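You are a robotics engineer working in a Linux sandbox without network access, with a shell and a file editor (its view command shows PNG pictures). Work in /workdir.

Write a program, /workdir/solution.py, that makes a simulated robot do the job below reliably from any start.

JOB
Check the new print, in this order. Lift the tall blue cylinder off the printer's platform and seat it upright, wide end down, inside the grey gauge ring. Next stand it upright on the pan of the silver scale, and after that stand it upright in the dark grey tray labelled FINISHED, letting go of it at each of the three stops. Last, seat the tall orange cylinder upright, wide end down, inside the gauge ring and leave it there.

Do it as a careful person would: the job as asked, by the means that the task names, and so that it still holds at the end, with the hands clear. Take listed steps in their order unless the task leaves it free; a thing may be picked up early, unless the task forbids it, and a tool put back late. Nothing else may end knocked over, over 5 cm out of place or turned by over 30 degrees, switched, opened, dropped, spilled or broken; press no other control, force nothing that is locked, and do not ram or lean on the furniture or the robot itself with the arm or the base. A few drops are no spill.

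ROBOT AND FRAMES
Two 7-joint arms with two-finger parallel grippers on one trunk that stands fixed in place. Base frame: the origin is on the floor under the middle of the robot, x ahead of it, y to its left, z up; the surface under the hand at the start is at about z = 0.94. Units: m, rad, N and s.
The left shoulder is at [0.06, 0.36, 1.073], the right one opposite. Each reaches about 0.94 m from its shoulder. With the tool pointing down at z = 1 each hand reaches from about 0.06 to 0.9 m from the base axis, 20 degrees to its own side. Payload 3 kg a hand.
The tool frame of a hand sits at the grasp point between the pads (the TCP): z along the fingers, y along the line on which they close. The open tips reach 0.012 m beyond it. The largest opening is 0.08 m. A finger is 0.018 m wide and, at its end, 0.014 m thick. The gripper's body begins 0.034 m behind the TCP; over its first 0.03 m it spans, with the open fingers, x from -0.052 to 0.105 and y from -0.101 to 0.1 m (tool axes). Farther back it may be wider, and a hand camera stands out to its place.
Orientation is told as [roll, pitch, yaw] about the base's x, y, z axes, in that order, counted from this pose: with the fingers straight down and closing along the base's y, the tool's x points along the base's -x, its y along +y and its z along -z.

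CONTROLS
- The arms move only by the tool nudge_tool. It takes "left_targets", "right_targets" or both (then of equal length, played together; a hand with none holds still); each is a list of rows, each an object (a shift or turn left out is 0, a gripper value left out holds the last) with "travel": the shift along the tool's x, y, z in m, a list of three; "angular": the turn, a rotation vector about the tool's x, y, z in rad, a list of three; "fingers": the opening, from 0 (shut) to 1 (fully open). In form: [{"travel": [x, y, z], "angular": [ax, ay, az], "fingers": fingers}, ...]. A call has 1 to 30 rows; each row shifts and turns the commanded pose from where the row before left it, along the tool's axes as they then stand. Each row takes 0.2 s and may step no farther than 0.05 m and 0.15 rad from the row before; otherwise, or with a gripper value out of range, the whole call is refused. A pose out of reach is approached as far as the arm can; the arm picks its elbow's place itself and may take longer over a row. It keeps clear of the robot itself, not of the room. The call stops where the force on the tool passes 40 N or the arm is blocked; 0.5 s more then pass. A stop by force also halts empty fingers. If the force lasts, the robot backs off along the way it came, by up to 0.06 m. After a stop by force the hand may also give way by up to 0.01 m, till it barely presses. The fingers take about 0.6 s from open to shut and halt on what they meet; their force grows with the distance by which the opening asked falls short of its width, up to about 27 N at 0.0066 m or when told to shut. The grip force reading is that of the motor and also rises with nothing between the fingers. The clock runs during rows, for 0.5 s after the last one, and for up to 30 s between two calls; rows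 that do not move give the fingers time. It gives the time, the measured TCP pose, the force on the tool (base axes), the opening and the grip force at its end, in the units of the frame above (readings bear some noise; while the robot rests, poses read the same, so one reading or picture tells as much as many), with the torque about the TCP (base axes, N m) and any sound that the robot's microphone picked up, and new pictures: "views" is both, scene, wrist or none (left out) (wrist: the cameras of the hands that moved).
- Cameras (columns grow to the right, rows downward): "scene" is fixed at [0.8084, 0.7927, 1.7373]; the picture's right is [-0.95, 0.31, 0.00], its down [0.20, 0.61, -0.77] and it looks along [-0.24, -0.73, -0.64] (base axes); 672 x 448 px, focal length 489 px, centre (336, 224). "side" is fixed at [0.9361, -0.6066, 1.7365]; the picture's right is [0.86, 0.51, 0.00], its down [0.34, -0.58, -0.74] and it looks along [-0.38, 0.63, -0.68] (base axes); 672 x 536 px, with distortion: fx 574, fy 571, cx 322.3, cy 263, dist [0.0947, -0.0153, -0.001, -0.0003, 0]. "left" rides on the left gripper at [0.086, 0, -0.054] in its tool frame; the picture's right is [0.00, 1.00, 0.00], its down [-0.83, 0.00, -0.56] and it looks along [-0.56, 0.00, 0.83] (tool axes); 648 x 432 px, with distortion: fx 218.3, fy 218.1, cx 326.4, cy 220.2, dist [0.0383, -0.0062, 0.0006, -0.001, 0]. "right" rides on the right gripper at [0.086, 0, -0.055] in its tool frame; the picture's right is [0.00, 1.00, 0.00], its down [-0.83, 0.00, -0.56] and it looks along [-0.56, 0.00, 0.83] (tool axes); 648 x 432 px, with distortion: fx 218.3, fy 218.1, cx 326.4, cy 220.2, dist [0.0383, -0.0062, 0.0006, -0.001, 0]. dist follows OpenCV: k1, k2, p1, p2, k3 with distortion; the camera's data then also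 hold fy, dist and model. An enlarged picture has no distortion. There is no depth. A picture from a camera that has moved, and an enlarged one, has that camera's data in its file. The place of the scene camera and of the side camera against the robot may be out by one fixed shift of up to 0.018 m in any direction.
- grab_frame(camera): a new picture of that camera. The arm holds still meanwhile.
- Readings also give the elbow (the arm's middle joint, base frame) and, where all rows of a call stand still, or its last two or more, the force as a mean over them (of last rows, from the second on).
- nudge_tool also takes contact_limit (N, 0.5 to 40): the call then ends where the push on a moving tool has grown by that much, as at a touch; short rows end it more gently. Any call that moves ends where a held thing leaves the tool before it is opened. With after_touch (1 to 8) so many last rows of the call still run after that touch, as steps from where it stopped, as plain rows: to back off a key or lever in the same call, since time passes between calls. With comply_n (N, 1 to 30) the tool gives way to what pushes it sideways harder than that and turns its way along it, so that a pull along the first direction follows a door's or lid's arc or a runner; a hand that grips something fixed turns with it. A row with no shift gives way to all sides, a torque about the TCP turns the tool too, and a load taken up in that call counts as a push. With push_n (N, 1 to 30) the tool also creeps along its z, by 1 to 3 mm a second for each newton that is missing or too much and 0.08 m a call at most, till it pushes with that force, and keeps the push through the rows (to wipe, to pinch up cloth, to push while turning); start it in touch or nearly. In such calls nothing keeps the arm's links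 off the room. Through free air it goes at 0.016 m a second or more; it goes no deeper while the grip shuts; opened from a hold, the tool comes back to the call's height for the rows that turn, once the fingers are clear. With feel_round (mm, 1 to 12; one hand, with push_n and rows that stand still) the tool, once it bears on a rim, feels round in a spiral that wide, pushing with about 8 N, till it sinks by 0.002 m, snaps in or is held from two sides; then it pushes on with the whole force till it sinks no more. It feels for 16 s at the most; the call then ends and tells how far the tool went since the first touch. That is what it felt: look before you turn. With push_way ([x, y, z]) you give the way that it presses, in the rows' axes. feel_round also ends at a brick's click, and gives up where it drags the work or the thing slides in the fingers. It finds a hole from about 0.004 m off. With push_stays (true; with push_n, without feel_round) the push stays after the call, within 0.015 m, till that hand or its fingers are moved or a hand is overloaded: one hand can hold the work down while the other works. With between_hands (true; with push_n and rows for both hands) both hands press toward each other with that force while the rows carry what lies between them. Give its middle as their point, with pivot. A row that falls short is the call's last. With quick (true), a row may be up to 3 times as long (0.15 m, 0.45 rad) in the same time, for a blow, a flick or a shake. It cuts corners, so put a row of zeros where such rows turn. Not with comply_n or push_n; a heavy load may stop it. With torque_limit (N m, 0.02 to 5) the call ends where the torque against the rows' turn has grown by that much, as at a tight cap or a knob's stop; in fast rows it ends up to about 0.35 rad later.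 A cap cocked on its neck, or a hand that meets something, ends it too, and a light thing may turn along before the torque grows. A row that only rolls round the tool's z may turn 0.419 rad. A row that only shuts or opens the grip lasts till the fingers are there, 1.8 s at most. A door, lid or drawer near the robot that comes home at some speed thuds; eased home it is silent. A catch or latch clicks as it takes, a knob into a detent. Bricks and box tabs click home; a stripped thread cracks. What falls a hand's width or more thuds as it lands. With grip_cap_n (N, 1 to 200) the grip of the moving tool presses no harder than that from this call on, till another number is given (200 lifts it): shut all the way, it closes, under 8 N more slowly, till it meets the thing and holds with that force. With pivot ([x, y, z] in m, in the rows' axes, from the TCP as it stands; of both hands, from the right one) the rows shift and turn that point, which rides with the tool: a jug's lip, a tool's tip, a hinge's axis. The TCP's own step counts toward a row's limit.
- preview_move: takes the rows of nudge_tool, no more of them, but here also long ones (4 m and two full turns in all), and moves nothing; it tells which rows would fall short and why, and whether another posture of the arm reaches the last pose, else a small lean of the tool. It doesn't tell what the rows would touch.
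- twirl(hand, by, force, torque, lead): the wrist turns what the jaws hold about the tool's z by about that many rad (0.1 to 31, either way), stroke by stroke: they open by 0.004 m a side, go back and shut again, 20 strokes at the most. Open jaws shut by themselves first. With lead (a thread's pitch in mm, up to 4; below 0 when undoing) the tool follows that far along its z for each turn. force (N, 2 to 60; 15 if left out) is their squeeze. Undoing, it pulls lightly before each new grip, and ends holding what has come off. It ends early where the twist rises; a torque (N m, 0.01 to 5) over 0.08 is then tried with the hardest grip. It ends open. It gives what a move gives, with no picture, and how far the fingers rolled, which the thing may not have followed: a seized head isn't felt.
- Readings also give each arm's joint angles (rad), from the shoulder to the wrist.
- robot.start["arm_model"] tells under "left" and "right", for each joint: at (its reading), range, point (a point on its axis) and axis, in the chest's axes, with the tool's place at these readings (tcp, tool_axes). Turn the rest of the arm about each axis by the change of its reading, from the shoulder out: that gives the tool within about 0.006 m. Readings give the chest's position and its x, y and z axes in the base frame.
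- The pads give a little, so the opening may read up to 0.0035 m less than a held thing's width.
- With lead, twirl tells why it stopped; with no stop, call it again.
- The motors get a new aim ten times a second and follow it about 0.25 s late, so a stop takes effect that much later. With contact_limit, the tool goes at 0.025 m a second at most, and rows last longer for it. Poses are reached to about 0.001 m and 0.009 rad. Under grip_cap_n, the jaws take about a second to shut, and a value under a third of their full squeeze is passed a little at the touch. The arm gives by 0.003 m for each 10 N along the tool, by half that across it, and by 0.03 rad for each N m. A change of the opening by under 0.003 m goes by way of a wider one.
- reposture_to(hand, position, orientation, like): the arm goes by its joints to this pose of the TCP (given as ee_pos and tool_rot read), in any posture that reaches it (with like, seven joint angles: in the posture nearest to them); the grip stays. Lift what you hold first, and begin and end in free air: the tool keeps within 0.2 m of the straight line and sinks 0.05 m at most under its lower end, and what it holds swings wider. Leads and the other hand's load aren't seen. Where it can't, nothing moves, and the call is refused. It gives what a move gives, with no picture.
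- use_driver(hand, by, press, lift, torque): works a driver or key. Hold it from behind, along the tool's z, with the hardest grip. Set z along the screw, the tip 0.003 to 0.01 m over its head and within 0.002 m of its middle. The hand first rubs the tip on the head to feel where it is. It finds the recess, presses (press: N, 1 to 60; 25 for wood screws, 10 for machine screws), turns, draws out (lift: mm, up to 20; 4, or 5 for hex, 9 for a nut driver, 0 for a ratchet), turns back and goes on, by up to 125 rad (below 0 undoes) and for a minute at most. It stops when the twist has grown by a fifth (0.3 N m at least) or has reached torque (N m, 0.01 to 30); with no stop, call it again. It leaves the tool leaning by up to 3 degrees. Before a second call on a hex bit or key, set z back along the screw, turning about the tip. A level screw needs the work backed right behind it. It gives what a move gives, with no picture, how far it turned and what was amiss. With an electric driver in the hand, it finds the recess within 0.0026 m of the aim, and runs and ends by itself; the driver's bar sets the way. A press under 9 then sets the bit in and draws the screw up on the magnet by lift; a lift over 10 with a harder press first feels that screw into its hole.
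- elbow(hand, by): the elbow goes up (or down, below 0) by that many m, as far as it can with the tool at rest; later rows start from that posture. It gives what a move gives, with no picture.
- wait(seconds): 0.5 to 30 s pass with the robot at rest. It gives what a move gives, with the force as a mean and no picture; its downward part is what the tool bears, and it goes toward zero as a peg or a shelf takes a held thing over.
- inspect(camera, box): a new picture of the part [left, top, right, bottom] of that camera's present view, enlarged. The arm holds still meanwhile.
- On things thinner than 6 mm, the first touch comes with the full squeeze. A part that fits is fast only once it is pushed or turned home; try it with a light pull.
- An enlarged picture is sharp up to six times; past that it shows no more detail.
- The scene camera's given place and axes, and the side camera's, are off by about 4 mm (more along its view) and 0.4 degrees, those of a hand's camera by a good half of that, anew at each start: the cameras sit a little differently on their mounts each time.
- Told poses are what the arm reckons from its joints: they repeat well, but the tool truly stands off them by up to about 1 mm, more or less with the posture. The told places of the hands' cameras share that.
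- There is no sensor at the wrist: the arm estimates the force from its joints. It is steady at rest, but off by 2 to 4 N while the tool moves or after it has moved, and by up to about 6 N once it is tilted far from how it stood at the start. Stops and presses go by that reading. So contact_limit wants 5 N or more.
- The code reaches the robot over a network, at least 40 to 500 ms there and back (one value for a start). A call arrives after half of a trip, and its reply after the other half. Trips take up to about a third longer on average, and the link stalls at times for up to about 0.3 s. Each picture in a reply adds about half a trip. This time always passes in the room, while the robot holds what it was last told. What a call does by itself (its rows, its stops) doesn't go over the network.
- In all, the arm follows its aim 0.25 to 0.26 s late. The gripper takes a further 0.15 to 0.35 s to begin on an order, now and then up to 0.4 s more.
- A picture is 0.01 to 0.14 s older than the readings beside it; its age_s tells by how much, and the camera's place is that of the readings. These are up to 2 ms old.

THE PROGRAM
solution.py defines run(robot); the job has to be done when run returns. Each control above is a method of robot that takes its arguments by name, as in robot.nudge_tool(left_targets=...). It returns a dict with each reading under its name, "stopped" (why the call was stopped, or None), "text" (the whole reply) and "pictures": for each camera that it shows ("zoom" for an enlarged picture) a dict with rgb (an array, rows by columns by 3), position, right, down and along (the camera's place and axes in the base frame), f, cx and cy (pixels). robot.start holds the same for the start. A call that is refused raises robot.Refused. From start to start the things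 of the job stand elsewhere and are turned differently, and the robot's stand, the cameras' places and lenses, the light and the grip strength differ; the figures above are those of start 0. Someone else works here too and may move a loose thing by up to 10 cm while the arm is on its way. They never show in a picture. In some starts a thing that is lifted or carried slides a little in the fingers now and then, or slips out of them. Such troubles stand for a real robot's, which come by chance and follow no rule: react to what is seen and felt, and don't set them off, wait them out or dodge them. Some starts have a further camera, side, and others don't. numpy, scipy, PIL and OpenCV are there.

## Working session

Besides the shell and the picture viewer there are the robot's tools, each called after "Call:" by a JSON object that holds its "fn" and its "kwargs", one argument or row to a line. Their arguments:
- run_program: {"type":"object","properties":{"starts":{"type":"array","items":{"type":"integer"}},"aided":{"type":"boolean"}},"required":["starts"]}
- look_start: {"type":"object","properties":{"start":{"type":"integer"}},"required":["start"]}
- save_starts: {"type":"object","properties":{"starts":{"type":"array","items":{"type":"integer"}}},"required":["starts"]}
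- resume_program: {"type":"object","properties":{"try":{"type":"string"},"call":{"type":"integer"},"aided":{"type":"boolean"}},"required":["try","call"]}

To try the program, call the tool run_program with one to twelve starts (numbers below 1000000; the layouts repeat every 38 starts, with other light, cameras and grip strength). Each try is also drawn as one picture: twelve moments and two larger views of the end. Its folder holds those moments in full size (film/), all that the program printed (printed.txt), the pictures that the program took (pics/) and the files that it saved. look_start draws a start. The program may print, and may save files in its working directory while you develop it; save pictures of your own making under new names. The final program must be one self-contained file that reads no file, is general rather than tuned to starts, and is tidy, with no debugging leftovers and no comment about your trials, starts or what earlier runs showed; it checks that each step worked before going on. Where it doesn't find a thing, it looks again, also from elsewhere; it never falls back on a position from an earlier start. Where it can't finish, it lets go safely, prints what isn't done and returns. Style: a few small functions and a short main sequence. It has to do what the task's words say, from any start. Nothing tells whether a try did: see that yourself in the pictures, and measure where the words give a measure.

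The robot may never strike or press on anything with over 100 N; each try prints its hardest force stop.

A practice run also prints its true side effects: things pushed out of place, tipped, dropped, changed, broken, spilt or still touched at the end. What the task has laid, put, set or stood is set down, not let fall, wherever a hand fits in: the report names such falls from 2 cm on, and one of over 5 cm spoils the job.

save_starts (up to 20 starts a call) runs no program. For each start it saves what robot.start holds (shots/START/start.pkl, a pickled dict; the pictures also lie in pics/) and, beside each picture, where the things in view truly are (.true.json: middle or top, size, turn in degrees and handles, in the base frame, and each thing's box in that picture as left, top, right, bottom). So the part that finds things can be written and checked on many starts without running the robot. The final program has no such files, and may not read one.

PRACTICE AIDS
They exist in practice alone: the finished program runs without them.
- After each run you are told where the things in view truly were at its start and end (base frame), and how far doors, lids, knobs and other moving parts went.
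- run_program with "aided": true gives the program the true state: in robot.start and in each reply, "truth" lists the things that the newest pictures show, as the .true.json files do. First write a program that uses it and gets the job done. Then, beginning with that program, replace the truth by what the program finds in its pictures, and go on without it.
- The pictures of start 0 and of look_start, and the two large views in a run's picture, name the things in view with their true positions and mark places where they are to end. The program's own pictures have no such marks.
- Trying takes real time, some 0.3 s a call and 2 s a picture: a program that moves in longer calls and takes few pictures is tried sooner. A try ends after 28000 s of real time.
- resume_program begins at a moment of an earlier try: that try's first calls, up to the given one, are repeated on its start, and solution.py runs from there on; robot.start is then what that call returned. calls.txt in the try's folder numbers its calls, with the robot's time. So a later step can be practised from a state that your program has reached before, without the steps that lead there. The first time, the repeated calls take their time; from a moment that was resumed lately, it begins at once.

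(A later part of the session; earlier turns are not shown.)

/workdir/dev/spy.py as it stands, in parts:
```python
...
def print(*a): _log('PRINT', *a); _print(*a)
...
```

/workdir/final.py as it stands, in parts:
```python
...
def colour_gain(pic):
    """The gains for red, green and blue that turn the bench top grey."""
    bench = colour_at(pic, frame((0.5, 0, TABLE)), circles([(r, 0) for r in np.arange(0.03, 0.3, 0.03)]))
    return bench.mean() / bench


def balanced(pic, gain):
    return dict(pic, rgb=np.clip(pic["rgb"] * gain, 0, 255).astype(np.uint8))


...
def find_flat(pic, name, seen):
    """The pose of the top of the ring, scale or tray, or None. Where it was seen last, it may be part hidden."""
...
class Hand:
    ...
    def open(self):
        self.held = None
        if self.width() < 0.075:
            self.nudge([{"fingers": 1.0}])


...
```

```bash
cd /workdir && sed -n 330,660p solution.py
```

```text
    x, y = np.meshgrid(*(np.arange(lo, hi, CELL) for lo, hi in BENCH.T))
    pixels = project(pic, np.dstack([x, y, np.full_like(x, z)])).astype(np.float32)
    view = cv2.remap(np.log(pic["rgb"] + np.float32(20)), pixels, None, cv2.INTER_LINEAR,
                     borderMode=cv2.BORDER_REPLICATE)
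    gy, gx = np.gradient(cv2.GaussianBlur(view, (0, 0), 0.8), axis=(0, 1))
    doubled = np.dstack([(gx * gx - gy * gy).mean(2), (2 * gx * gy).mean(2)])
    fade = within(pic, pixels) / ((gx * gx + gy * gy).mean(2) + 0.015 ** 2)
    return (doubled * fade[..., None]).astype(np.float32)


def matches(edges, name, yaw):
    """For each place, how well the thing's outline, turned by yaw, lies on the edges."""
    loops = [apply(frame(yaw=yaw), loop) for loop in outlines(name)]
    nx, ny = np.vstack([normals(loop) for loop in loops]).T
    cells = (np.vstack(loops)[:, :2] / CELL).round().astype(int)
    half = np.abs(cells).max()
    kernel = np.zeros((2 * half + 1, 2 * half + 1, 2), np.float32)
    np.add.at(kernel, (cells[:, 1] + half, cells[:, 0] + half), np.c_[nx * nx - ny * ny, 2 * nx * ny])
    return sum(cv2.filter2D(edges[..., c], -1, kernel[..., c], borderType=cv2.BORDER_CONSTANT)
               for c in range(2)) / len(cells)


def button_shade(pic, pose):
    """The brightness at the place of the scale's dark tare button, against that round it."""
    button, around = (colour_at(pic, pose @ frame(BUTTON_AT), circles(rings)).mean()
                      for rings in ([(0.004, 0), (0.007, 0)], [(0.017, 0)]))
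    return button / around


def looks_like(pic, name, pose):
    """Whether the colours within an outline suit the thing."""
    face = colour_at(pic, pose, np.vstack([outlines(name)[-1] * share for share in (0.25, 0.55, 0.85)]))
    shade = face.mean() / colour_at(pic, pose, circles([(0.15, -RIM[name])])).mean()
    (darkest, lightest), (reddest, bluest) = FACES[name]
    marked = name != "scale" or button_shade(pic, pose) < 0.88
    return marked and darkest < shade < lightest and reddest < face[2] / face[0] < bluest


def well_seen(pic, name, pose):
    """Whether a flat thing at that pose is within reach and shows whole, and not at a grazing angle."""
    sight = pic["position"] - pose[:3, 3]
    in_view = within(pic, project(pic, apply(pose, outlines(name)[-1]))).mean() > 0.85
    return in_view and sight[2] > 0.42 * np.linalg.norm(sight) and np.linalg.norm(pose[:2, 3]) < REACH


def candidates(pic, name):
    """Scores and poses where a flat thing's outline lies on edges better than nearby, the best first."""
    edges = 0.75 * edge_map(pic, TABLE + RIM[name]) + 0.25 * edge_map(pic, TABLE + 0.003)
    peaks = []
    for yaw in [0] if name == "ring" else range(0, 180, 3):
        score = matches(edges, name, yaw)
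        rows, columns = np.nonzero((score > 0.45) & (score == cv2.dilate(score, np.ones((9, 9)))))
        peaks += [(score[r, c], *(BENCH[0] + CELL * np.array([c, r])), yaw) for r, c in zip(rows, columns)]
    while peaks:
        score, x, y, yaw = max(peaks)
        yield score, frame((x, y, TABLE + RIM[name]), yaw)
        peaks = [peak for peak in peaks if np.hypot(peak[1] - x, peak[2] - y) > 0.11]


def find_flat(pic, name, seen):
    """The pose of the top of the ring, scale or tray, or None. Where it was seen last, it may be part hidden."""
    for score, pose in candidates(pic, name):
        if name != "tray" and "tray" in seen and apart(pose, seen["tray"]) < 0.08:
            continue
        both = [pose, pose @ frame(yaw=180)]
        moved = apart(pose, seen[name]) if name in seen else np.nan
        if moved < 0.02:
            return max(both, key=lambda p: p[:, 0] @ seen[name][:, 0])
        pose = min(both, key=lambda p: button_shade(pic, p))
        needed = (0.68 if name == "tray" else 0.6) + 0.08 * (moved > 0.15)
        if score > needed and well_seen(pic, name, pose) and looks_like(pic, name, pose):
            return pose
    return None


def refit_ring(pic, guess):
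    """The exact pose of the ring's rim from the edge of its bore in an enlarged picture, or None."""
    bore = circles([(BORE_R, -0.0007)], 120)
    centre = guess[:3, 3]
    per_metre = pic["f"] / ((centre - pic["position"]) @ pic["along"])
    for reach, trust in ((0.007, 1.0), (0.004, 0.3), (0.002, 0.0)):
        pixels = project(pic, centre + bore)
        edge = snap(pic, pixels, project(pic, centre + bore * (1 + reach / BORE_R)) - pixels)
        edge = edge[within(pic, edge)]
        if len(edge) < 80:
            return None
        fit = least_squares(lambda c: np.r_[outside(hull(pic, c + bore), edge) / per_metre,
                                            np.full(10, trust * (c[2] - guess[2, 3]))],
                            centre, loss="cauchy", f_scale=reach / 6, gtol=None)
        centre = fit.x
    return frame(centre) if np.mean(np.abs(fit.fun[:-10]) < 0.0003) > 0.6 else None


# ---------------------------------------------------------------- the hands

# Boxes (low corner, high corner) round fingers, gripper and wrist, and round a cylinder.
HAND_BOXES = np.array([[[-0.01, -0.056, -0.034], [0.01, 0.056, 0.012]],
                       [[-0.052, -0.101, -0.13], [0.105, 0.101, -0.034]],
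                       [[-0.07, -0.1, -0.3], [0.15, 0.1, -0.13]]])
HAND_FRONT = np.array([*product([-0.01, 0.01], [-0.054, 0.054], [0.012]),  # fingertips and the gripper's face
                       *product([-0.052, 0.105], np.linspace(-0.1, 0.1, 9), [-0.034])])
CYLINDER_BOX = np.array([[[-FOOT_R, -FOOT_R, 0], [FOOT_R, FOOT_R, HEIGHT]]])
HOME_YAW = -10  # a parked hand is turned toward the middle, so that its camera sees the work


class Setback(Exception):
    """A step didn't work out and has to be begun anew."""


class Hand:
    """One arm with its gripper."""

    def __init__(self, robot, name):
        self.robot, self.name, self.reply = robot, name, robot.start
        self.side = 1 if name == "left" else -1
        self.shoulder = np.add(robot.start["chest position"], robot.start["arm_model"][name]["point"][1])
        self.home = frame((0.4, 0.48 * self.side, 1.35), HOME_YAW * self.side, 180)
        self.held = None  # the colour of the cylinder in the fingers
        self.hold = None  # the tool's pose in that cylinder's frame

    def pose(self):
        pose = frame(self.reply[f"{self.name}_ee_pos"], pitch=180)
        pose[:3, :3] = Rotation.from_euler("xyz", self.reply[f"{self.name}_tool_rot"]).as_matrix() @ pose[:3, :3]
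        return pose

    def load(self):
        """The pose of the cylinder in the fingers."""
        return self.pose() @ inv(self.hold)

    def radial(self, point):
        """The yaw at which the hand points straight from its shoulder to a point."""
        return bearing(point - self.shoulder)

    def short_of(self, pose):
        return np.linalg.norm(self.pose()[:3, 3] - pose[:3, 3])

    def parked(self):
        return self.short_of(self.home) < 0.02

    def width(self):
        return self.reply[f"{self.name}_gripper_width"]

    def rows(self, poses, step, turn):
        """The rows that lead the tool through poses."""
        way = between([self.pose(), *poses], step, turn)
        return [{"travel": s[:3, 3].tolist(), "angular": Rotation.from_matrix(s[:3, :3]).as_rotvec().tolist()}
                for s in (inv(a) @ b for a, b in zip(way, way[1:]))]

    def nudge(self, rows, **options):
        """Play rows; tells whether they were stopped."""
        for first in range(0, len(rows), 30):
            self.reply = self.robot.nudge_tool(**{f"{self.name}_targets": rows[first:first + 30]}, **options)
            if self.held and self.width() < STEM_R:
                colour, self.held = self.held, None
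                raise Setback(f"the {colour} cylinder slipped out of the fingers")
            if self.reply["stopped"]:
                return True
        return False

    def go(self, *poses, step=0.035, turn=0.12):
        """Move through free air."""
        if self.nudge(self.rows(poses, step, turn)) or self.short_of(poses[-1]) > 0.012:
            raise Setback(f"the {self.name} hand didn't get where it should")

    def back_off(self, length):
        """Draw the hand back along its fingers, as far as it can."""
        self.nudge(self.rows([self.pose() @ up(-length)], 0.02, 0.12))

    def unfold(self):
        """Go home by the joints, from a posture that a straight move can't leave."""
        self.reply = self.robot.reposture_to(
            hand=self.name, position=self.home[:3, 3].tolist(), orientation=[0, 0, np.radians(HOME_YAW * self.side)],
            like=list(self.robot.start[f"{self.name}_joint angles"]))

    def feel(self, *poses, step=0.0025):
        """Move slowly; tells whether a touch ended the move."""
        return self.nudge(self.rows(poses, step, 0.03), contact_limit=6)

    def reaches(self, poses):
        """Whether the arm could go through these poses from where it stands."""
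        reply = self.robot.preview_move(**{f"{self.name}_targets": self.rows(poses, 0.3, 0.8)})
        return "every row is in reach" in reply["text"]

    def squeeze(self):
        self.nudge([{"fingers": 0.0}])

    def open(self):
        self.held = None
        if self.width() < 0.075:
            self.nudge([{"fingers": 1.0}])


def distance(boxes, pose, points):
    """The least distance of points from boxes that ride with a pose."""
    local = apply(inv(pose), points)[:, None]
    return np.linalg.norm(np.maximum(np.maximum(boxes[:, 0] - local, local - boxes[:, 1]), 0), axis=2).min()


# ---------------------------------------------------------------- the workplace

BODY = circles([(FOOT_R, 0), (FOOT_R, 0.012)] + [(STEM_R, h) for h in np.linspace(0.05, HEIGHT, 5)], 12)
PRINTER_FRONT = np.array([(0.02, -0.2), (0.02, -0.095), (-0.11, -0.095), (-0.11, 0.09), (0.02, 0.09), (0.02, 0.27)])
PRINTER = np.vstack([np.linspace([*a, z], [*b, z], 12)  # points on it, from the foot of the print
                     for a, b in zip(PRINTER_FRONT, PRINTER_FRONT[1:]) for z in (-0.06, -0.03, 0)])
OBSTACLES = {"blue": BODY, "orange": BODY, "printer": PRINTER}
OTHER = {"blue": "orange", "orange": "blue"}
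KEEP_OUT = {**BOXES, "ring": (0.09, 0.09), "blue": (0.16, 0.16), "orange": (0.16, 0.16)}  # sizes from above
OVERHEAD = TABLE + 0.29  # at this height of the tool a held cylinder passes over a standing one

# Places to look from: x, y towards the hand's own side, z and the hand's tilt.
LOOKOUTS = [(0.38, 0.2, 1.35, 0), (0.52, 0.2, 1.3, 20), (0.56, 0.3, 1.33, -15), (0.32, 0.05, 1.28, 0)]


class Cell:
    """The robot's hands and cameras, and where things were last seen."""

    def __init__(self, robot):
        self.robot = robot
        self.hands = [Hand(robot, "right"), Hand(robot, "left")]
        self.gains = {camera: colour_gain(pic) for camera, pic in robot.start["pictures"].items()}
        self.seen = {}
        self.failed = []  # grasps on the bench that haven't worked, as tool poses

    def holder(self):
        return next((hand for hand in self.hands if hand.held), None)

    def picture(self, camera):
        return balanced(self.robot.grab_frame(camera=camera)["pictures"][camera], self.gains[camera])

    def close_up(self, camera, pic, points):
        """An enlarged picture of the part of a view in which points lie."""
        pixels, size = project(pic, points), np.array(pic["rgb"].shape[1::-1])
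        low, high = np.clip(pixels.min(0) - 10, 0, size - 40), np.clip(pixels.max(0) + 10, 40, size)
        box = np.r_[low, np.maximum(high, low + 40)].astype(int).tolist()
        return balanced(self.robot.inspect(camera=camera, box=box)["pictures"]["zoom"], self.gains[camera])

    def spot_cylinder(self, camera, pic, colour):
        """The exact pose of a cylinder, from a closer look at each likely patch, or None."""
        for guess in find_cylinders(pic, colour, self.seen.get(colour))[:4]:
            zoom = self.close_up(camera, pic, apply(guess, BODY))
            for give in (UPRIGHT, LYING) if stands(guess) else (LYING,):
                pose = refit_cylinder(zoom, colour, guess, give)
                if pose is not None and plausible(pic, pose, colour, 0.025):
                    return pose
        return None

    def look(self, camera, *names):
        """Note where a camera sees things; gives the names of those that it doesn't see."""
        pic, missing = self.picture(camera), []
        for name in names:
            pose = self.spot_cylinder(camera, pic, name) if name in COLOURS else find_flat(pic, name, self.seen)
            if pose is None:
                missing.append(name)
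                continue
            if name == "blue" and name not in self.seen and on_platform(pose):
                self.seen["printer"] = frame(pose[:3, 3])
            self.seen[name] = pose
        return missing

    def viewpoints(self):
        """Cameras to look through: the hands' as they stand, then led elsewhere, then the fixed ones."""
        yield from (hand.name for hand in sorted(self.hands, key=Hand.parked))
        for x, y, z, tilt in [] if self.holder() else LOOKOUTS:
            for hand in self.hands:
                self.withdraw()
                self.travel(hand, frame((x, y * hand.side, z), 0, 180 - tilt))
                yield hand.name
        self.withdraw()
        yield from (camera for camera in ("scene", "side") if camera in self.gains)

    def survey(self, names, also=(), cameras=None):
        """Look until the named things are found; those under also are noted where they show."""
        for camera in cameras or self.viewpoints():
            names = [name for name in self.look(camera, *dict.fromkeys([*names, *also])) if name in names]
            if not names:
                return
        raise Setback(f"can't find: {', '.join(names)}")

    def confirm(self, name, allowed, **how):
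        """Look at a thing again, and see that nothing has moved."""
        before = dict(self.seen)
        self.survey([name], **how)
        for thing, pose in before.items():
            if apart(pose, self.seen[thing]) > allowed or stands(pose) != stands(self.seen[thing]):
                raise Setback(f"not where it was: {thing}")

    def measure_ring(self, hand):
        """The exact pose of the ring, as the hand's camera sees it."""
        points = apply(self.seen["ring"], circles([(RING_R + 0.005, 0)]))
        zoom = self.close_up(hand.name, self.picture(hand.name), points)
        for shift in (0, -0.003, 0.003):
            pose = refit_ring(zoom, self.seen["ring"] @ up(shift))
            if pose is not None:
                return pose
        raise Setback("can't make out the ring's bore")

    def measure_hold(self, hand):
        """See how the cylinder sits in the fingers now."""
        pic = self.picture(hand.name)
        for swing in (0, 20, -20):
            guess = hand.pose() @ frame(pitch=swing) @ inv(hand.hold)
            zoom = self.close_up(hand.name, pic, apply(guess, BODY * 1.2 - [0, 0, 0.02]))
            pose = refit_cylinder(zoom, hand.held, guess, HELD)
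            if pose is not None and np.linalg.norm((inv(pose) @ hand.pose())[:2, 3]) < STEM_R:
                hand.hold = inv(pose) @ hand.pose()
                return
        raise Setback(f"can't see how the {hand.held} cylinder is held")

    def clearance(self, tools, names, hold=None):
        """How near the hand, and a cylinder in it, come to the named obstacles at these tool poses."""
        points = np.vstack([[0, 0, -9]] + [apply(self.seen[n], OBSTACLES[n]) for n in names if n in self.seen])
        gaps = [distance(HAND_BOXES, tool, points) for tool in tools]
        if hold is not None:
            gaps += [distance(CYLINDER_BOX, tool @ inv(hold), points) for tool in tools]
        return min(gaps)

    def room(self, colour, points):
        """How far points lie from all things on the bench but that cylinder, as seen from above."""
        return min(distance(np.outer([-0.5, 0.5], [*size, 2])[None], self.seen[name], points)
                   for name, size in KEEP_OUT.items() if name != colour)

    def intrusion(self, tool):
        """How deep fingers or gripper would reach into the ring, the scale or the tray."""
        depth = 0
        for name in RIM:
            local = apply(inv(self.seen[name]) @ tool, HAND_FRONT)
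            over = np.all(np.abs(local[:, :2]) < np.add(KEEP_OUT[name], 0.01) / 2, axis=1)
            depth = np.max(-local[over, 2], initial=depth)
        return depth

    def travel(self, hand, target):
```

```bash
cd /workdir && sed -n 660,1000p solution.py
```

```text
    def travel(self, hand, target):
        """Go straight to a pose, or over the top where a cylinder is in the way."""
        ends = [hand.pose(), target]
        others, hold = ([OTHER[hand.held]], hand.hold) if hand.held else (COLOURS, None)
        needed = min(0.03, self.clearance(ends, others, hold) - 0.002)
        if self.clearance(between(ends, 0.02, 0.1), others, hold) < needed:
            hand.go(*(up(max(OVERHEAD - end[2, 3], 0)) @ end for end in ends))
        hand.go(target)

    def withdraw(self):
        """Open the empty hands and park them."""
        for hand in self.hands:
            if not hand.held and not hand.parked():
                hand.open()
                if hand.pose()[2, 3] < TABLE + 0.2 or hand.pose()[0, 3] > 0.7:
                    hand.back_off(0.08)
                if hand.reaches([hand.home]):
                    self.travel(hand, hand.home)
                else:
                    hand.unfold()


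# ---------------------------------------------------------------- planning

GRIP_AT = 0.112  # over the foot; lower down, the cylinder's top would meet the gripper's body
FOOT_GRIP = 0.007  # where a fallen cylinder is taken if its stem can't be
CARRY = TABLE + 0.07  # the height of the foot on its way
TURNS = range(-90, 91, 10)
FORBIDDEN = 30  # a price that rules a way out
RIGHTING = -37  # with this tilt the hand takes a fallen cylinder so that it can stand it up
FALLEN = 97  # the lean of a cylinder that lies on the bench

# Into the ring: the foot's far edge dips in and draws the ring round it, then the cylinder rights itself.
# Each row gives that edge's shift past the bore's wall, its depth under the rim, and the cylinder's lean.
SEATING = [(-0.006, -0.008, 12), (-0.006, 0.003, 12), (0.003, 0.003, 12), (0.005, 0.003, 0), (0.005, 0.025, 0)]


def grip(tilt, along=GRIP_AT):
    """The tool's pose on a cylinder, in the cylinder's frame."""
    return frame((0, 0, along), 0, 180 - tilt)


def place_of(goal, pose):
    """Where the foot is to stand on a thing with that pose."""
    return apply(pose, [PAN_AT * (goal == "scale"), 0, FLOOR[goal] - RIM[goal]])


def pick_route(pose, yaw, tilt, along):
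    """Tool poses for taking a cylinder that far from its foot: two to look from, the grasp, and the way out."""
    grasp = view = up(0.008 * (along == FOOT_GRIP)) @ frame(apply(pose, [0, 0, along]), yaw, 180 - tilt)
    if not stands(pose):
        view = frame(apply(pose, [0, 0, HEIGHT / 2]), yaw, 180 - tilt) @ frame((0.04, 0, -0.06))
    way_out = [up(max(0.02, CARRY + GRIP_AT - grasp[2, 3])) @ grasp]
    if on_platform(pose):
        way_out.append(frame(apply(frame(yaw=yaw), [-0.2, 0, 0])) @ way_out[0])
    return [view @ up(-0.14), view @ up(-0.06), grasp, *way_out]


def hold_after(pose, yaw, tilt, along):
    """The tool's pose in the cylinder's frame once the fingers have shut, which turns a fallen one square."""
    x, _, z = frame(yaw=-yaw)[:3, :3] @ pose[:3, 2]
    return grip(tilt + np.degrees(np.arctan2(x, z)), along)


def place_route(goal, spot, hold, side=0):
    """Tool poses for setting a cylinder down: one to look from, one above the spot, and the way down."""
    above = up(CARRY - spot[2, 3]) @ spot
    back = 0.002 * (180 - lean(hold)) + (0.02 if goal == "ring" else 0.06)
    way = [spot @ up(0.016), spot @ up(-0.016)]
    if goal == "ring":
        rim = spot @ up(RIM[goal] - FLOOR[goal])
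        way = [rim @ frame((FOOT_R + past, 0, -depth), 0, tip) @ frame((-FOOT_R, 0, 0))
               for past, depth, tip in SEATING]
    return [pose @ hold for pose in (above @ frame((-back, 0.12 * side, 0)), above, *way)]


def strain(cell, hand, route, obstacles, hold=None):
    """A price for coming close to obstacles, and for stretching or folding the arm too far."""
    spans = [np.linalg.norm(apply(tool, [0, 0, -0.21]) - hand.shoulder) for tool in route]
    gap = cell.clearance(route, obstacles, hold)
    return 60 * max(0.045 - gap, 0) + FORBIDDEN * (gap == 0) + 25 * max(max(spans) - 0.73, 0.26 - min(spans), 0)


def takes(pose, radial, tilt):
    """The yaws and places on a cylinder that suit a hand with that tilt, each after its price."""
    if stands(pose):
        return [(abs(turn) / 100, radial + turn, GRIP_AT) for turn in ([0] if on_platform(pose) else TURNS)]
    turn = wrapped(bearing(pose[:3, 2]) - radial)
    if tilt == RIGHTING:
        return [(abs(turn) / 100 + FORBIDDEN * (abs(turn) > 110), radial + turn, GRIP_AT)]
    square = radial + wrapped(2 * turn) / 2
    skews = (0, 30, -30) if tilt == 0 or abs(turn) > 90 else ()
    return [(5, square, FOOT_GRIP)] + [(4 + abs(skew) / 30, square + skew, GRIP_AT) for skew in skews]


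def best_take(cell, hand, colour, pose, tilt):
    """The price of the best way to take a cylinder at that pose, and its yaw, tilt and place on the cylinder."""
    obstacles, ways = [OTHER[colour]] + ([] if on_platform(pose) else ["printer"]), []
    for price, yaw, along in takes(pose, hand.radial(pose[:3, 3]), tilt):
        take = yaw, tilt, along
        route = pick_route(pose, *take)
        price += max(strain(cell, hand, route, obstacles),
                     strain(cell, hand, route[2:], [OTHER[colour]], hold_after(pose, *take)))
        price += 2 * sum(apart(route[2], old) < 0.03 and np.allclose(route[2], old, atol=0.3) for old in cell.failed)
        ways.append((price + 500 * cell.intrusion(route[2]), take))
    return min(ways)


def ways_to_place(cell, hand, colour, goal, hold):
    """The price, the yaw and the side to look from for each way to set a cylinder down, the best first."""
    foot = place_of(goal, cell.seen[goal])
    radial = hand.radial(foot)
    return sorted((strain(cell, hand, place_route(goal, frame(foot, radial + turn), hold, side), [OTHER[colour]], hold)
                   + abs(turn) / 100 + 0.05 * (side == hand.side), radial + turn, side)
                  for turn in TURNS for side in (1, -1))


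def tilts(pose):
    """The hand's leans that suit a cylinder; in the printer it has to stay under the gantry."""
    if on_platform(pose):
        return (45, 50, 55, 60) if stands(pose) else ()
    return (0, 10, 20, 30, 40, 50) if stands(pose) else (RIGHTING, 0, 15)


def plan(cell, colour, goal):
    """The hand and the way to take a cylinder with it so that, if it stands, it can reach the goal."""
    start, foot, options = cell.seen[colour], place_of(goal, cell.seen[goal]), []
    for hand, tilt in product(cell.hands, tilts(start)):
        price, take = best_take(cell, hand, colour, start, tilt)
        route = pick_route(start, *take)
        if stands(start):
            putting, yaw, side = ways_to_place(cell, hand, colour, goal, grip(tilt))[0]
            price, route = price + putting, route + place_route(goal, frame(foot, yaw), grip(tilt), side)
        options.append((price + abs(tilt) / 100 + max(tilt - 45, 0) / 10, hand, take, route))
    for price, hand, take, route in sorted(options, key=lambda option: option[0]):
        if price < FORBIDDEN and hand.reaches(route):
            return hand, take
    raise Setback(f"no hand can bring the {colour} cylinder to the {goal}")


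def resting_pose(hand, x, y):
    """The held cylinder at a place on the bench: upright if the hold allows, else lying ready to be righted."""
    radial = hand.radial((x, y, 0))
    if lean(hand.hold) > 110:
        return frame((x, y, TABLE), radial)
    if hand.hold[0, 2] > 0:
        yaw, pitch = radial, FALLEN
    else:
        yaw, pitch = radial + np.copysign(100, wrapped(bearing(hand.pose()[:3, 1]) - 90 - radial)), -FALLEN
    return frame((x, y, TABLE + 0.024), yaw, pitch) @ up(-HEIGHT / 2)


def ways_aside(cell, hand):
    """Routes (above, at rest, drawn back) to clear parts of the bench for the held cylinder, the best first."""
    ways = []
    for offset in product(np.arange(-0.07, 0.17, 0.025), np.arange(0, 0.6, 0.025)):
        pose = resting_pose(hand, *cell.seen["scale"][:2, 3] + offset)
        rest = pose @ hand.hold
        route = [up(CARRY + GRIP_AT - rest[2, 3]) @ rest, rest, rest @ up(-0.14)]
        room = cell.room(hand.held, apply(pose, [[0, 0, h] for h in (0, HEIGHT / 2, HEIGHT)]))
        price = apart(pose, hand.load()) + 200 * max(0.05 - room, 0)
        price += strain(cell, hand, route, [OTHER[hand.held], "printer"], hand.hold)
        if not stands(pose):
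            price += best_take(cell, hand, hand.held, pose, RIGHTING)[0]
        ways.append((price, route))
    return [route for _, route in sorted(ways, key=lambda way: way[0])]


# ---------------------------------------------------------------- the steps

STEPS = [("blue", "ring"), ("blue", "scale"), ("blue", "tray"), ("orange", "ring")]
TRIES = 12  # for each step


def pick(cell, hand, colour, take):
    """Take a cylinder, looking twice on the way in, and lift it clear."""
    for stage, (allowed, also) in enumerate(((0.04, [OTHER[colour]]), (0.012, []))):
        cell.travel(hand, pick_route(cell.seen[colour], *take)[stage])
        cell.confirm(colour, allowed, also=also, cameras=[hand.name])
    pose = cell.seen[colour]
    grasp, *way_out = pick_route(pose, *take)[2:]
    if hand.feel(grasp @ up(-0.06), grasp, step=0.005):
        if hand.short_of(grasp) > 0.012:
            raise Setback(f"the fingers met something on the way to the {colour} cylinder")
        hand.back_off(0.002)
    hand.squeeze()
    if hand.width() < STEM_R:
        raise Setback(f"the fingers missed the {colour} cylinder")
    hand.held, hand.hold = colour, hold_after(pose, *take)
    hand.go(way_out[0], step=0.008)
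    if on_platform(pose):
        hand.go(way_out[1])


def fetch(cell, colour, goal):
    """Find a cylinder and take it with the hand that suits; gives that hand."""
    cell.survey([name for name in KEEP_OUT if name == colour or name not in cell.seen], also=[goal, OTHER[colour]])
    cell.withdraw()
    hand, take = plan(cell, colour, goal)
    if not on_platform(cell.seen[colour]):
        cell.failed.append(pick_route(cell.seen[colour], *take)[2])
    pick(cell, hand, colour, take)
    cell.failed.clear()
    if not stands(cell.seen[colour]):
        put_aside(cell)
        raise Setback(f"the {colour} cylinder was lying and had to be turned first")
    return hand


def sight(cell, hand, goal, attempt):
    """Look at the goal from close by; gives the pose in which the held cylinder is to stand there."""
    ways = ways_to_place(cell, hand, hand.held, goal, hand.hold)
    ways = [way for way in ways if way[0] < ways[0][0] + 0.4]
    _, yaw, side = ways[attempt % len(ways)]
    cell.travel(hand, place_route(goal, frame(place_of(goal, cell.seen[goal]), yaw), hand.hold, side)[0])
    cell.confirm(goal, 0.04, also=[OTHER[hand.held]])
    return frame(place_of(goal, cell.measure_ring(hand) if goal == "ring" else cell.seen[goal]), yaw)


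def set_down(cell, hand, goal, spot):
    """Lower the held cylinder until it rests on the spot."""
    cell.travel(hand, place_route(goal, spot, hand.hold)[1])
    cell.measure_hold(hand)
    _, above, entry, *way = place_route(goal, spot, hand.hold)
    touched = hand.feel(above, entry, step=0.005) or hand.feel(*way)
    if not touched or abs(hand.load()[2, 3] - spot[2, 3]) > (0.006 if goal == "ring" else 0.012):
        hand.go(above, step=0.008)
        raise Setback(f"the {hand.held} cylinder didn't come to rest on the {goal}")


def let_go(cell, hand):
    cell.seen[hand.held] = hand.load()
    hand.open()
    hand.back_off(0.14)


def put_aside(cell):
    """Set a cylinder that is still in a hand down on the bench."""
    hand = cell.holder()
    if hand:
        above, rest, _ = next(filter(hand.reaches, ways_aside(cell, hand)[:40]), [hand.pose()] * 3)
        cell.travel(hand, above)
        hand.feel(up(TABLE + 0.012 - rest[2, 3]) @ rest, step=0.005)
        let_go(cell, hand)


def check(cell, colour, goal):
    """See that the cylinder stands where the goal wants it."""
    cell.survey([colour, goal])
    offset = cell.seen[colour][:3, 3] - place_of(goal, cell.seen[goal])
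    centred = np.linalg.norm(offset[:2]) < (0.014 if goal == "ring" else 0.03)
    if not (stands(cell.seen[colour]) and centred and offset[2] < 0.014):
        raise Setback(f"the {colour} cylinder doesn't stand on the {goal}")


def transfer(cell, colour, goal, attempt):
    """One try at taking a cylinder to a goal and letting go of it there; every fourth takes it anew."""
    if attempt % 4 == 3:
        put_aside(cell)
    cell.withdraw()
    hand = cell.holder() or fetch(cell, colour, goal)
    set_down(cell, hand, goal, sight(cell, hand, goal, attempt))
    let_go(cell, hand)
    check(cell, colour, goal)


def succeeds(step, cell, *arguments):
    """Run a step; tells whether it went through."""
    try:
        step(cell, *arguments)
        return True
    except (Setback, cell.robot.Refused) as setback:
        print(f"Setback: {setback}.")
        return False


def accomplish(cell, colour, goal):
    """Try a transfer until it works; tells whether it did."""
    return any(succeeds(transfer, cell, colour, goal, attempt) for attempt in range(TRIES))


def run(robot):
    cell = Cell(robot)
    undone = list(STEPS)
    while undone and accomplish(cell, *undone[0]):
        undone.pop(0)
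    if not undone and not (succeeds(check, cell, "blue", "tray") or accomplish(cell, "blue", "tray")):
        undone = [("blue", "tray")]
    succeeds(put_aside, cell)
    succeeds(Cell.withdraw, cell)
    for colour, goal in undone:
        print(f"Not done: the {colour} cylinder to the {goal}.")
```

Call:
{"fn": "run_program", "kwargs": {
  "starts": [5324,5340],
  "aided": false
}}

```text
start 5324: the program ran to its end; ended at 276 s after 184 calls; force stops 0; side effects: none; picture: runs/039_start5324/film.png
truly, at the start (base frame, m): cylinder middle [0.91, -0.217, 1.113], turned 90.0 degrees; gauge ring top [0.58, -0.03, 0.946], turned 90.0 degrees; bench scale pan top [0.462, -0.2, 0.958], turned 90.0 degrees; finished tray top [0.627, 0.142, 0.944], turned -163.0 degrees; cylinder middle [0.277, 0.117, 1.009], turned -105.0 degrees; bench scale middle [0.48, -0.2, 0.949], turned 90.0 degrees; bench scale tare button middle [0.566, -0.145, 0.959], slid to -0.0 (shut 0.0, open 0.002); finished tray middle [0.627, 0.142, 0.957], turned -163.0 degrees
truly, at the end (base frame, m): cylinder middle [0.63, 0.147, 1.013], turned 140.0 degrees; gauge ring top [0.627, -0.04, 0.946], turned 99.0 degrees; bench scale pan top [0.462, -0.2, 0.958], turned 90.0 degrees; finished tray top [0.639, 0.147, 0.944], turned -158.0 degrees; cylinder middle [0.627, -0.04, 1.015], turned 162.0 degrees
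truly, parts that move: bench scale tare button slides from 0 (shut) to 2 (open) mm: -0 at the start, -0 to -0 on the way, -0 at the end; print head slides from -5 (shut) to 125 (open) mm: -0 at the start, -0 to -0 on the way, -0 at the end; filament feed lever turns from 0 (shut) to 60 (open) degrees: -0 at the start, -0 to -0 on the way, -0 at the end; upright cable chain slides from -2 (shut) to 168 (open) mm: 0 at the start, 0 to 0 on the way, 0 at the end; print platform slides from 0 (shut) to 160 (open) mm: 0 at the start, 0 to 0 on the way, 0 at the end; printer gantry slides from 0 (shut) to 168 (open) mm: 0 at the start, 0 to 0.1 on the way, 0.1 at the end; printer stop key slides from 0 (shut) to 3 (open) mm: -0 at the start, -0 to -0 on the way, -0 at the end; printer heat key slides from 0 (shut) to 3 (open) mm: -0 at the start, -0 to -0 on the way, -0 at the end
Setback: the orange cylinder slipped out of the fingers.
Setback: the orange cylinder was lying and had to be turned first.
Setback: the orange cylinder was lying and had to be turned first.

start 5340: the program ran to its end; ended at 188 s after 119 calls; force stops 0; side effects: none; picture: runs/039_start5340/film.png
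truly, at the start (base frame, m): cylinder middle [0.91, -0.217, 1.113], turned 90.0 degrees; gauge ring top [0.58, -0.03, 0.946], turned 90.0 degrees; bench scale pan top [0.462, -0.2, 0.958], turned 90.0 degrees; finished tray top [0.559, 0.208, 0.944], turned -108.0 degrees; cylinder middle [0.334, 0.017, 1.009], turned -166.0 degrees; finished tray middle [0.559, 0.208, 0.957], turned -108.0 degrees; glue stick cap middle [0.84, 0.285, 1.022], turned -100.0 degrees; cube with shifted layers middle [0.731, 0.277, 0.952], turned 136.0 degrees; bench scale middle [0.48, -0.2, 0.949], turned 90.0 degrees; glue stick middle [0.84, 0.285, 0.982], turned -100.0 degrees; bench scale tare button middle [0.566, -0.145, 0.959], slid to -0.0 (shut 0.0, open 0.002); sponge middle [0.85, 0.4, 0.956]; gauge ring middle [0.58, -0.03, 0.952], turned 90.0 degrees; printer print key middle [0.931, 0.014, 1.112], slid to -0.0 (shut 0.0, open 0.003)
truly, at the end (base frame, m): cylinder middle [0.561, 0.211, 1.013], turned 138.0 degrees; gauge ring top [0.59, -0.023, 0.946], turned 90.0 degrees; bench scale pan top [0.462, -0.2, 0.958], turned 90.0 degrees; finished tray top [0.559, 0.208, 0.944], turned -108.0 degrees; cylinder middle [0.59, -0.023, 1.015], turned 173.0 degrees
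truly, parts that move: bench scale tare button slides from 0 (shut) to 2 (open) mm: -0 at the start, -0 to -0 on the way, -0 at the end; printer print key slides from 0 (shut) to 3 (open) mm: -0 at the start, -0 to -0 on the way, -0 at the end; print head slides from -5 (shut) to 125 (open) mm: -0 at the start, -0 to -0 on the way, -0 at the end; filament feed lever turns from 0 (shut) to 60 (open) degrees: -0 at the start, -0 to -0 on the way, -0 at the end; print platform slides from 0 (shut) to 160 (open) mm: 0 at the start, 0 to 0 on the way, 0 at the end; upright cable chain slides from -2 (shut) to 168 (open) mm: 0 at the start, 0 to 0 on the way, 0 at the end; printer gantry slides from 0 (shut) to 168 (open) mm: 0 at the start, 0 to 0.1 on the way, 0.1 at the end; printer stop key slides from 0 (shut) to 3 (open) mm: -0 at the start, -0 to -0 on the way, -0 at the end
```

View /workdir/runs/039_start5324/film.png

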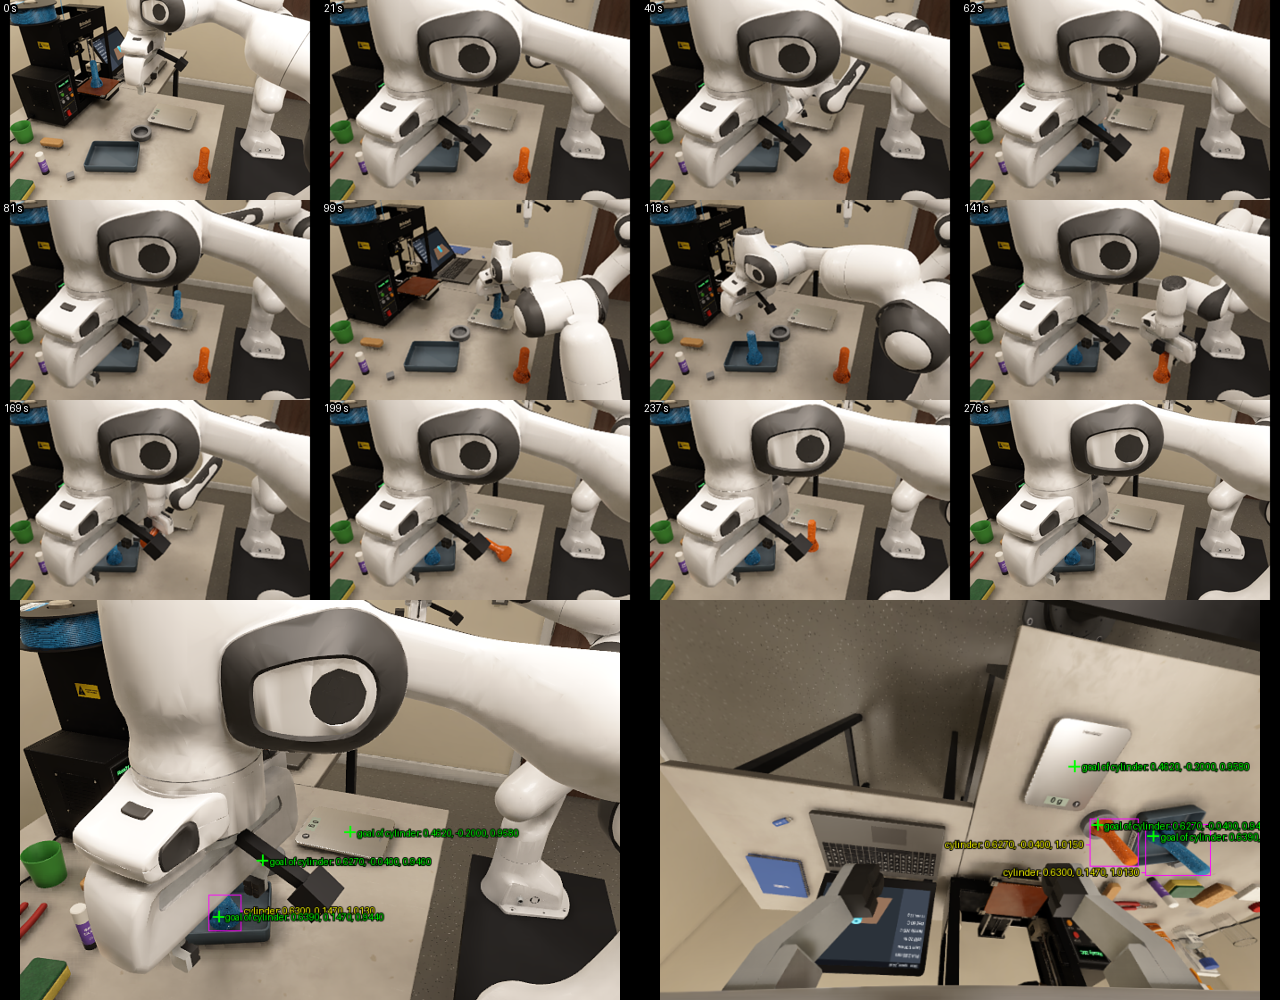

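```bash
cd /workdir && ls runs/039_start5324 runs/039_start5324/pics | head -150; sed -n 95,190p runs/039_start5324/calls.txt | cut -c1-170
```

```text
runs/039_start5324:
calls.txt
film
film.png
pics
printed.txt
solution.py

runs/039_start5324/pics:
000_left.json
000_left.png
000_right.json
000_right.png
000_scene.json
000_scene.png
000_side.json
000_side.png
005_right.json
005_right.png
006_zoom.json
006_zoom.png
008_left.json
008_left.png
009_zoom.json
009_zoom.png
013_right.json
013_right.png
014_zoom.json
014_zoom.png
016_right.json
016_right.png
017_zoom.json
017_zoom.png
025_right.json
025_right.png
026_right.json
026_right.png
027_zoom.json
027_zoom.png
029_right.json
029_right.png
030_zoom.json
030_zoom.png
037_right.json
037_right.png
038_zoom.json
038_zoom.png
042_right.json
042_right.png
043_zoom.json
043_zoom.png
047_right.json
047_right.png
048_zoom.json
048_zoom.png
050_right.json
050_right.png
051_zoom.json
051_zoom.png
058_right.json
058_right.png
059_zoom.json
059_zoom.png
061_right.json
061_right.png
062_zoom.json
062_zoom.png
069_right.json
069_right.png
070_zoom.json
070_zoom.png
073_right.json
073_right.png
074_zoom.json
074_zoom.png
079_left.json
079_left.png
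080_zoom.json
080_zoom.png
082_left.json
082_left.png
083_zoom.json
083_zoom.png
090_left.json
090_left.png
092_left.json
092_left.png
093_zoom.json
093_zoom.png
100_left.json
100_left.png
101_zoom.json
101_zoom.png
104_right.json
104_right.png
105_zoom.json
105_zoom.png
107_left.json
107_left.png
108_zoom.json
108_zoom.png
109_zoom.json
109_zoom.png
113_right.json
113_right.png
114_zoom.json
114_zoom.png
115_zoom.json
115_zoom.png
117_right.json
117_right.png
118_zoom.json
118_zoom.png
129_right.json
129_right.png
130_zoom.json
130_zoom.png
131_zoom.json
131_zoom.png
135_right.json
135_right.png
136_zoom.json
136_zoom.png
137_zoom.json
137_zoom.png
139_right.json
139_right.png
140_zoom.json
140_zoom.png
156_right.json
156_right.png
157_zoom.json
157_zoom.png
158_zoom.json
158_zoom.png
162_left.json
162_left.png
163_zoom.json
163_zoom.png
164_zoom.json
164_zoom.png
166_left.json
166_left.png
167_zoom.json
167_zoom.png
184_right.json
184_right.png
185_zoom.json
185_zoom.png
186_zoom.json
95 134.3 s inspect
96 136.2 s nudge_tool
97 136.3 s grab_frame
98 136.8 s inspect
99 140.8 s nudge_tool
100 142.7 s nudge_tool
101 145.0 s nudge_tool
102 147.6 s nudge_tool
103 149.2 s nudge_tool
104 150.5 s nudge_tool
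105 150.6 s preview_move
106 154.4 s nudge_tool
107 154.5 s grab_frame
108 154.9 s inspect
109 155.5 s inspect
110 156.2 s preview_move
111 159.8 s nudge_tool
112 159.8 s grab_frame
113 160.3 s inspect
114 160.8 s inspect
115 162.6 s nudge_tool
116 162.6 s grab_frame
117 162.9 s inspect
118 169.2 s nudge_tool
119 171.0 s nudge_tool
120 175.8 s nudge_tool
121 176.2 s preview_move
122 179.3 s nudge_tool
123 185.9 s nudge_tool
124 187.5 s nudge_tool
125 189.0 s nudge_tool
126 191.1 s nudge_tool
127 192.5 s nudge_tool
128 192.5 s preview_move
129 197.3 s nudge_tool
130 197.4 s grab_frame
131 197.9 s inspect
132 198.6 s inspect
133 199.4 s preview_move
134 203.2 s nudge_tool
135 203.2 s grab_frame
136 203.4 s inspect
137 204.1 s inspect
138 206.0 s nudge_tool
139 206.1 s grab_frame
140 206.2 s inspect
141 213.3 s nudge_tool
142 214.0 s nudge_tool
143 215.4 s nudge_tool
144 220.9 s nudge_tool
145 221.1 s preview_move
146 224.8 s nudge_tool
147 228.1 s nudge_tool
148 229.3 s nudge_tool
149 230.7 s nudge_tool
150 232.8 s nudge_tool
151 234.2 s nudge_tool
152 234.3 s preview_move
153 237.2 s nudge_tool
154 237.3 s grab_frame
155 237.8 s inspect
156 238.5 s inspect
157 239.6 s preview_move
158 243.2 s nudge_tool
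159 243.2 s grab_frame
160 243.8 s inspect
161 244.5 s inspect
162 246.6 s nudge_tool
163 246.7 s grab_frame
164 247.0 s inspect
165 250.8 s nudge_tool
166 252.4 s nudge_tool
167 254.7 s nudge_tool
168 255.9 s nudge_tool
169 256.0 s grab_frame
170 256.1 s grab_frame
171 256.2 s inspect
172 257.7 s nudge_tool
173 257.7 s grab_frame
174 257.8 s inspect
175 260.6 s nudge_tool
176 266.2 s nudge_tool
177 267.6 s nudge_tool
178 269.5 s nudge_tool
179 269.6 s grab_frame
180 270.0 s inspect
181 270.8 s grab_frame
182 271.0 s inspect
183 272.6 s preview_move
184 276.2 s nudge_tool
```

```bash
cd /workdir && cat mont.py | head -30; cat > ringtrack.py <<'EOF'
import sys, json, glob, numpy as np, importlib.util
from PIL import Image
spec = importlib.util.spec_from_file_location("s", "final.py"); s = importlib.util.module_from_spec(spec); spec.loader.exec_module(s)
run = sys.argv[1]
def load(p):
    d = json.load(open(p[:-4] + ".json"))
    pic = {k: (np.array(v) if isinstance(v, list) else v) for k, v in d.items()}
    pic["rgb"] = np.array(Image.open(p).convert("RGB"))
    return pic
gains = {c: s.colour_gain(load(f"{run}/pics/000_{c}.png")) for c in ("left", "right")}
for p in sorted(glob.glob(f"{run}/pics/*_left.png") + glob.glob(f"{run}/pics/*_right.png")):
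    c = p[:-4].split("_")[-1]
    pic = s.balanced(load(p), gains[c])
    r = s.find_flat(pic, "ring", {})
    t = s.find_flat(pic, "tray", {})
    print(p.split("/")[-1], None if r is None else r[:2, 3].round(3), None if t is None else t[:2, 3].round(3))
EOF
python ringtrack.py runs/039_start5324
```

```text
import sys,cv2,numpy as np,os
def mont(files,out,cols=3,w=660):
    ims=[]
    for f in files:
        im=cv2.imread(f) if os.path.exists(f) else np.zeros((448,672,3),np.uint8)
        im=cv2.resize(im,(w,int(im.shape[0]*w/im.shape[1])),interpolation=cv2.INTER_AREA)
        cv2.putText(im,f[-40:],(4,14),0,0.45,(0,255,255),1)
        ims.append(im)
    h=max(i.shape[0] for i in ims)
    ims=[np.pad(i,((0,h-i.shape[0]),(0,0),(0,0))) for i in ims]
    while len(ims)%cols: ims.append(np.zeros_like(ims[0]))
    cv2.imwrite(out,np.vstack([np.hstack(ims[i:i+cols]) for i in range(0,len(ims),cols)]))
if __name__=='__main__':
    mont(sys.argv[4:],sys.argv[1],int(sys.argv[2]),int(sys.argv[3]))
000_left.png [ 0.582 -0.025] [0.625 0.147]
000_right.png [ 0.578 -0.028] [0.622 0.142]
005_right.png [ 0.575 -0.028] [0.617 0.14 ]
008_left.png [ 0.58 -0.02] [0.622 0.15 ]
013_right.png None None
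016_right.png None None
025_right.png [ 0.578 -0.03 ] None
026_right.png [ 0.578 -0.03 ] None
029_right.png None None
037_right.png None [0.617 0.135]
042_right.png None [0.62  0.142]
047_right.png None [0.625 0.137]
050_right.png None [0.628 0.142]
058_right.png None None
061_right.png None None
069_right.png [ 0.582 -0.025] None
073_right.png [ 0.582 -0.025] [0.617 0.14 ]
079_left.png [ 0.588 -0.028] None
082_left.png None None
090_left.png None [0.628 0.145]
092_left.png [ 0.59 -0.02] [0.63  0.142]
100_left.png [ 0.588 -0.023] [0.63  0.145]
104_right.png [ 0.582 -0.025] [0.62 0.14]
107_left.png [ 0.585 -0.018] [0.622 0.152]
113_right.png None [0.622 0.145]
117_right.png None None
129_right.png [ 0.58  -0.025] None
135_right.png [ 0.585 -0.028] [0.622 0.137]
139_right.png [ 0.585 -0.028] [0.628 0.145]
156_right.png [ 0.617 -0.042] [0.628 0.147]
162_left.png [ 0.62  -0.038] None
166_left.png None None
184_right.png [ 0.617 -0.042] [0.63  0.145]
189_right.png [ 0.622 -0.042] [0.635 0.142]
193_right.png [ 0.622 -0.042] None
200_right.png [ 0.622 -0.042] None
201_right.png [ 0.622 -0.042] None
204_right.png None [0.632 0.145]
211_right.png None [0.632 0.14 ]
213_right.png None [0.632 0.145]
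```

```bash
cd /workdir && R=runs/039_start5324/pics; python mont.py /tmp/m1.png 3 640 $R/129_right.png $R/135_right.png $R/139_right.png $R/156_right.png $R/162_left.png $R/166_left.png $R/184_right.png $R/189_right.png $R/193_right.png
```

```text
(no output)
```

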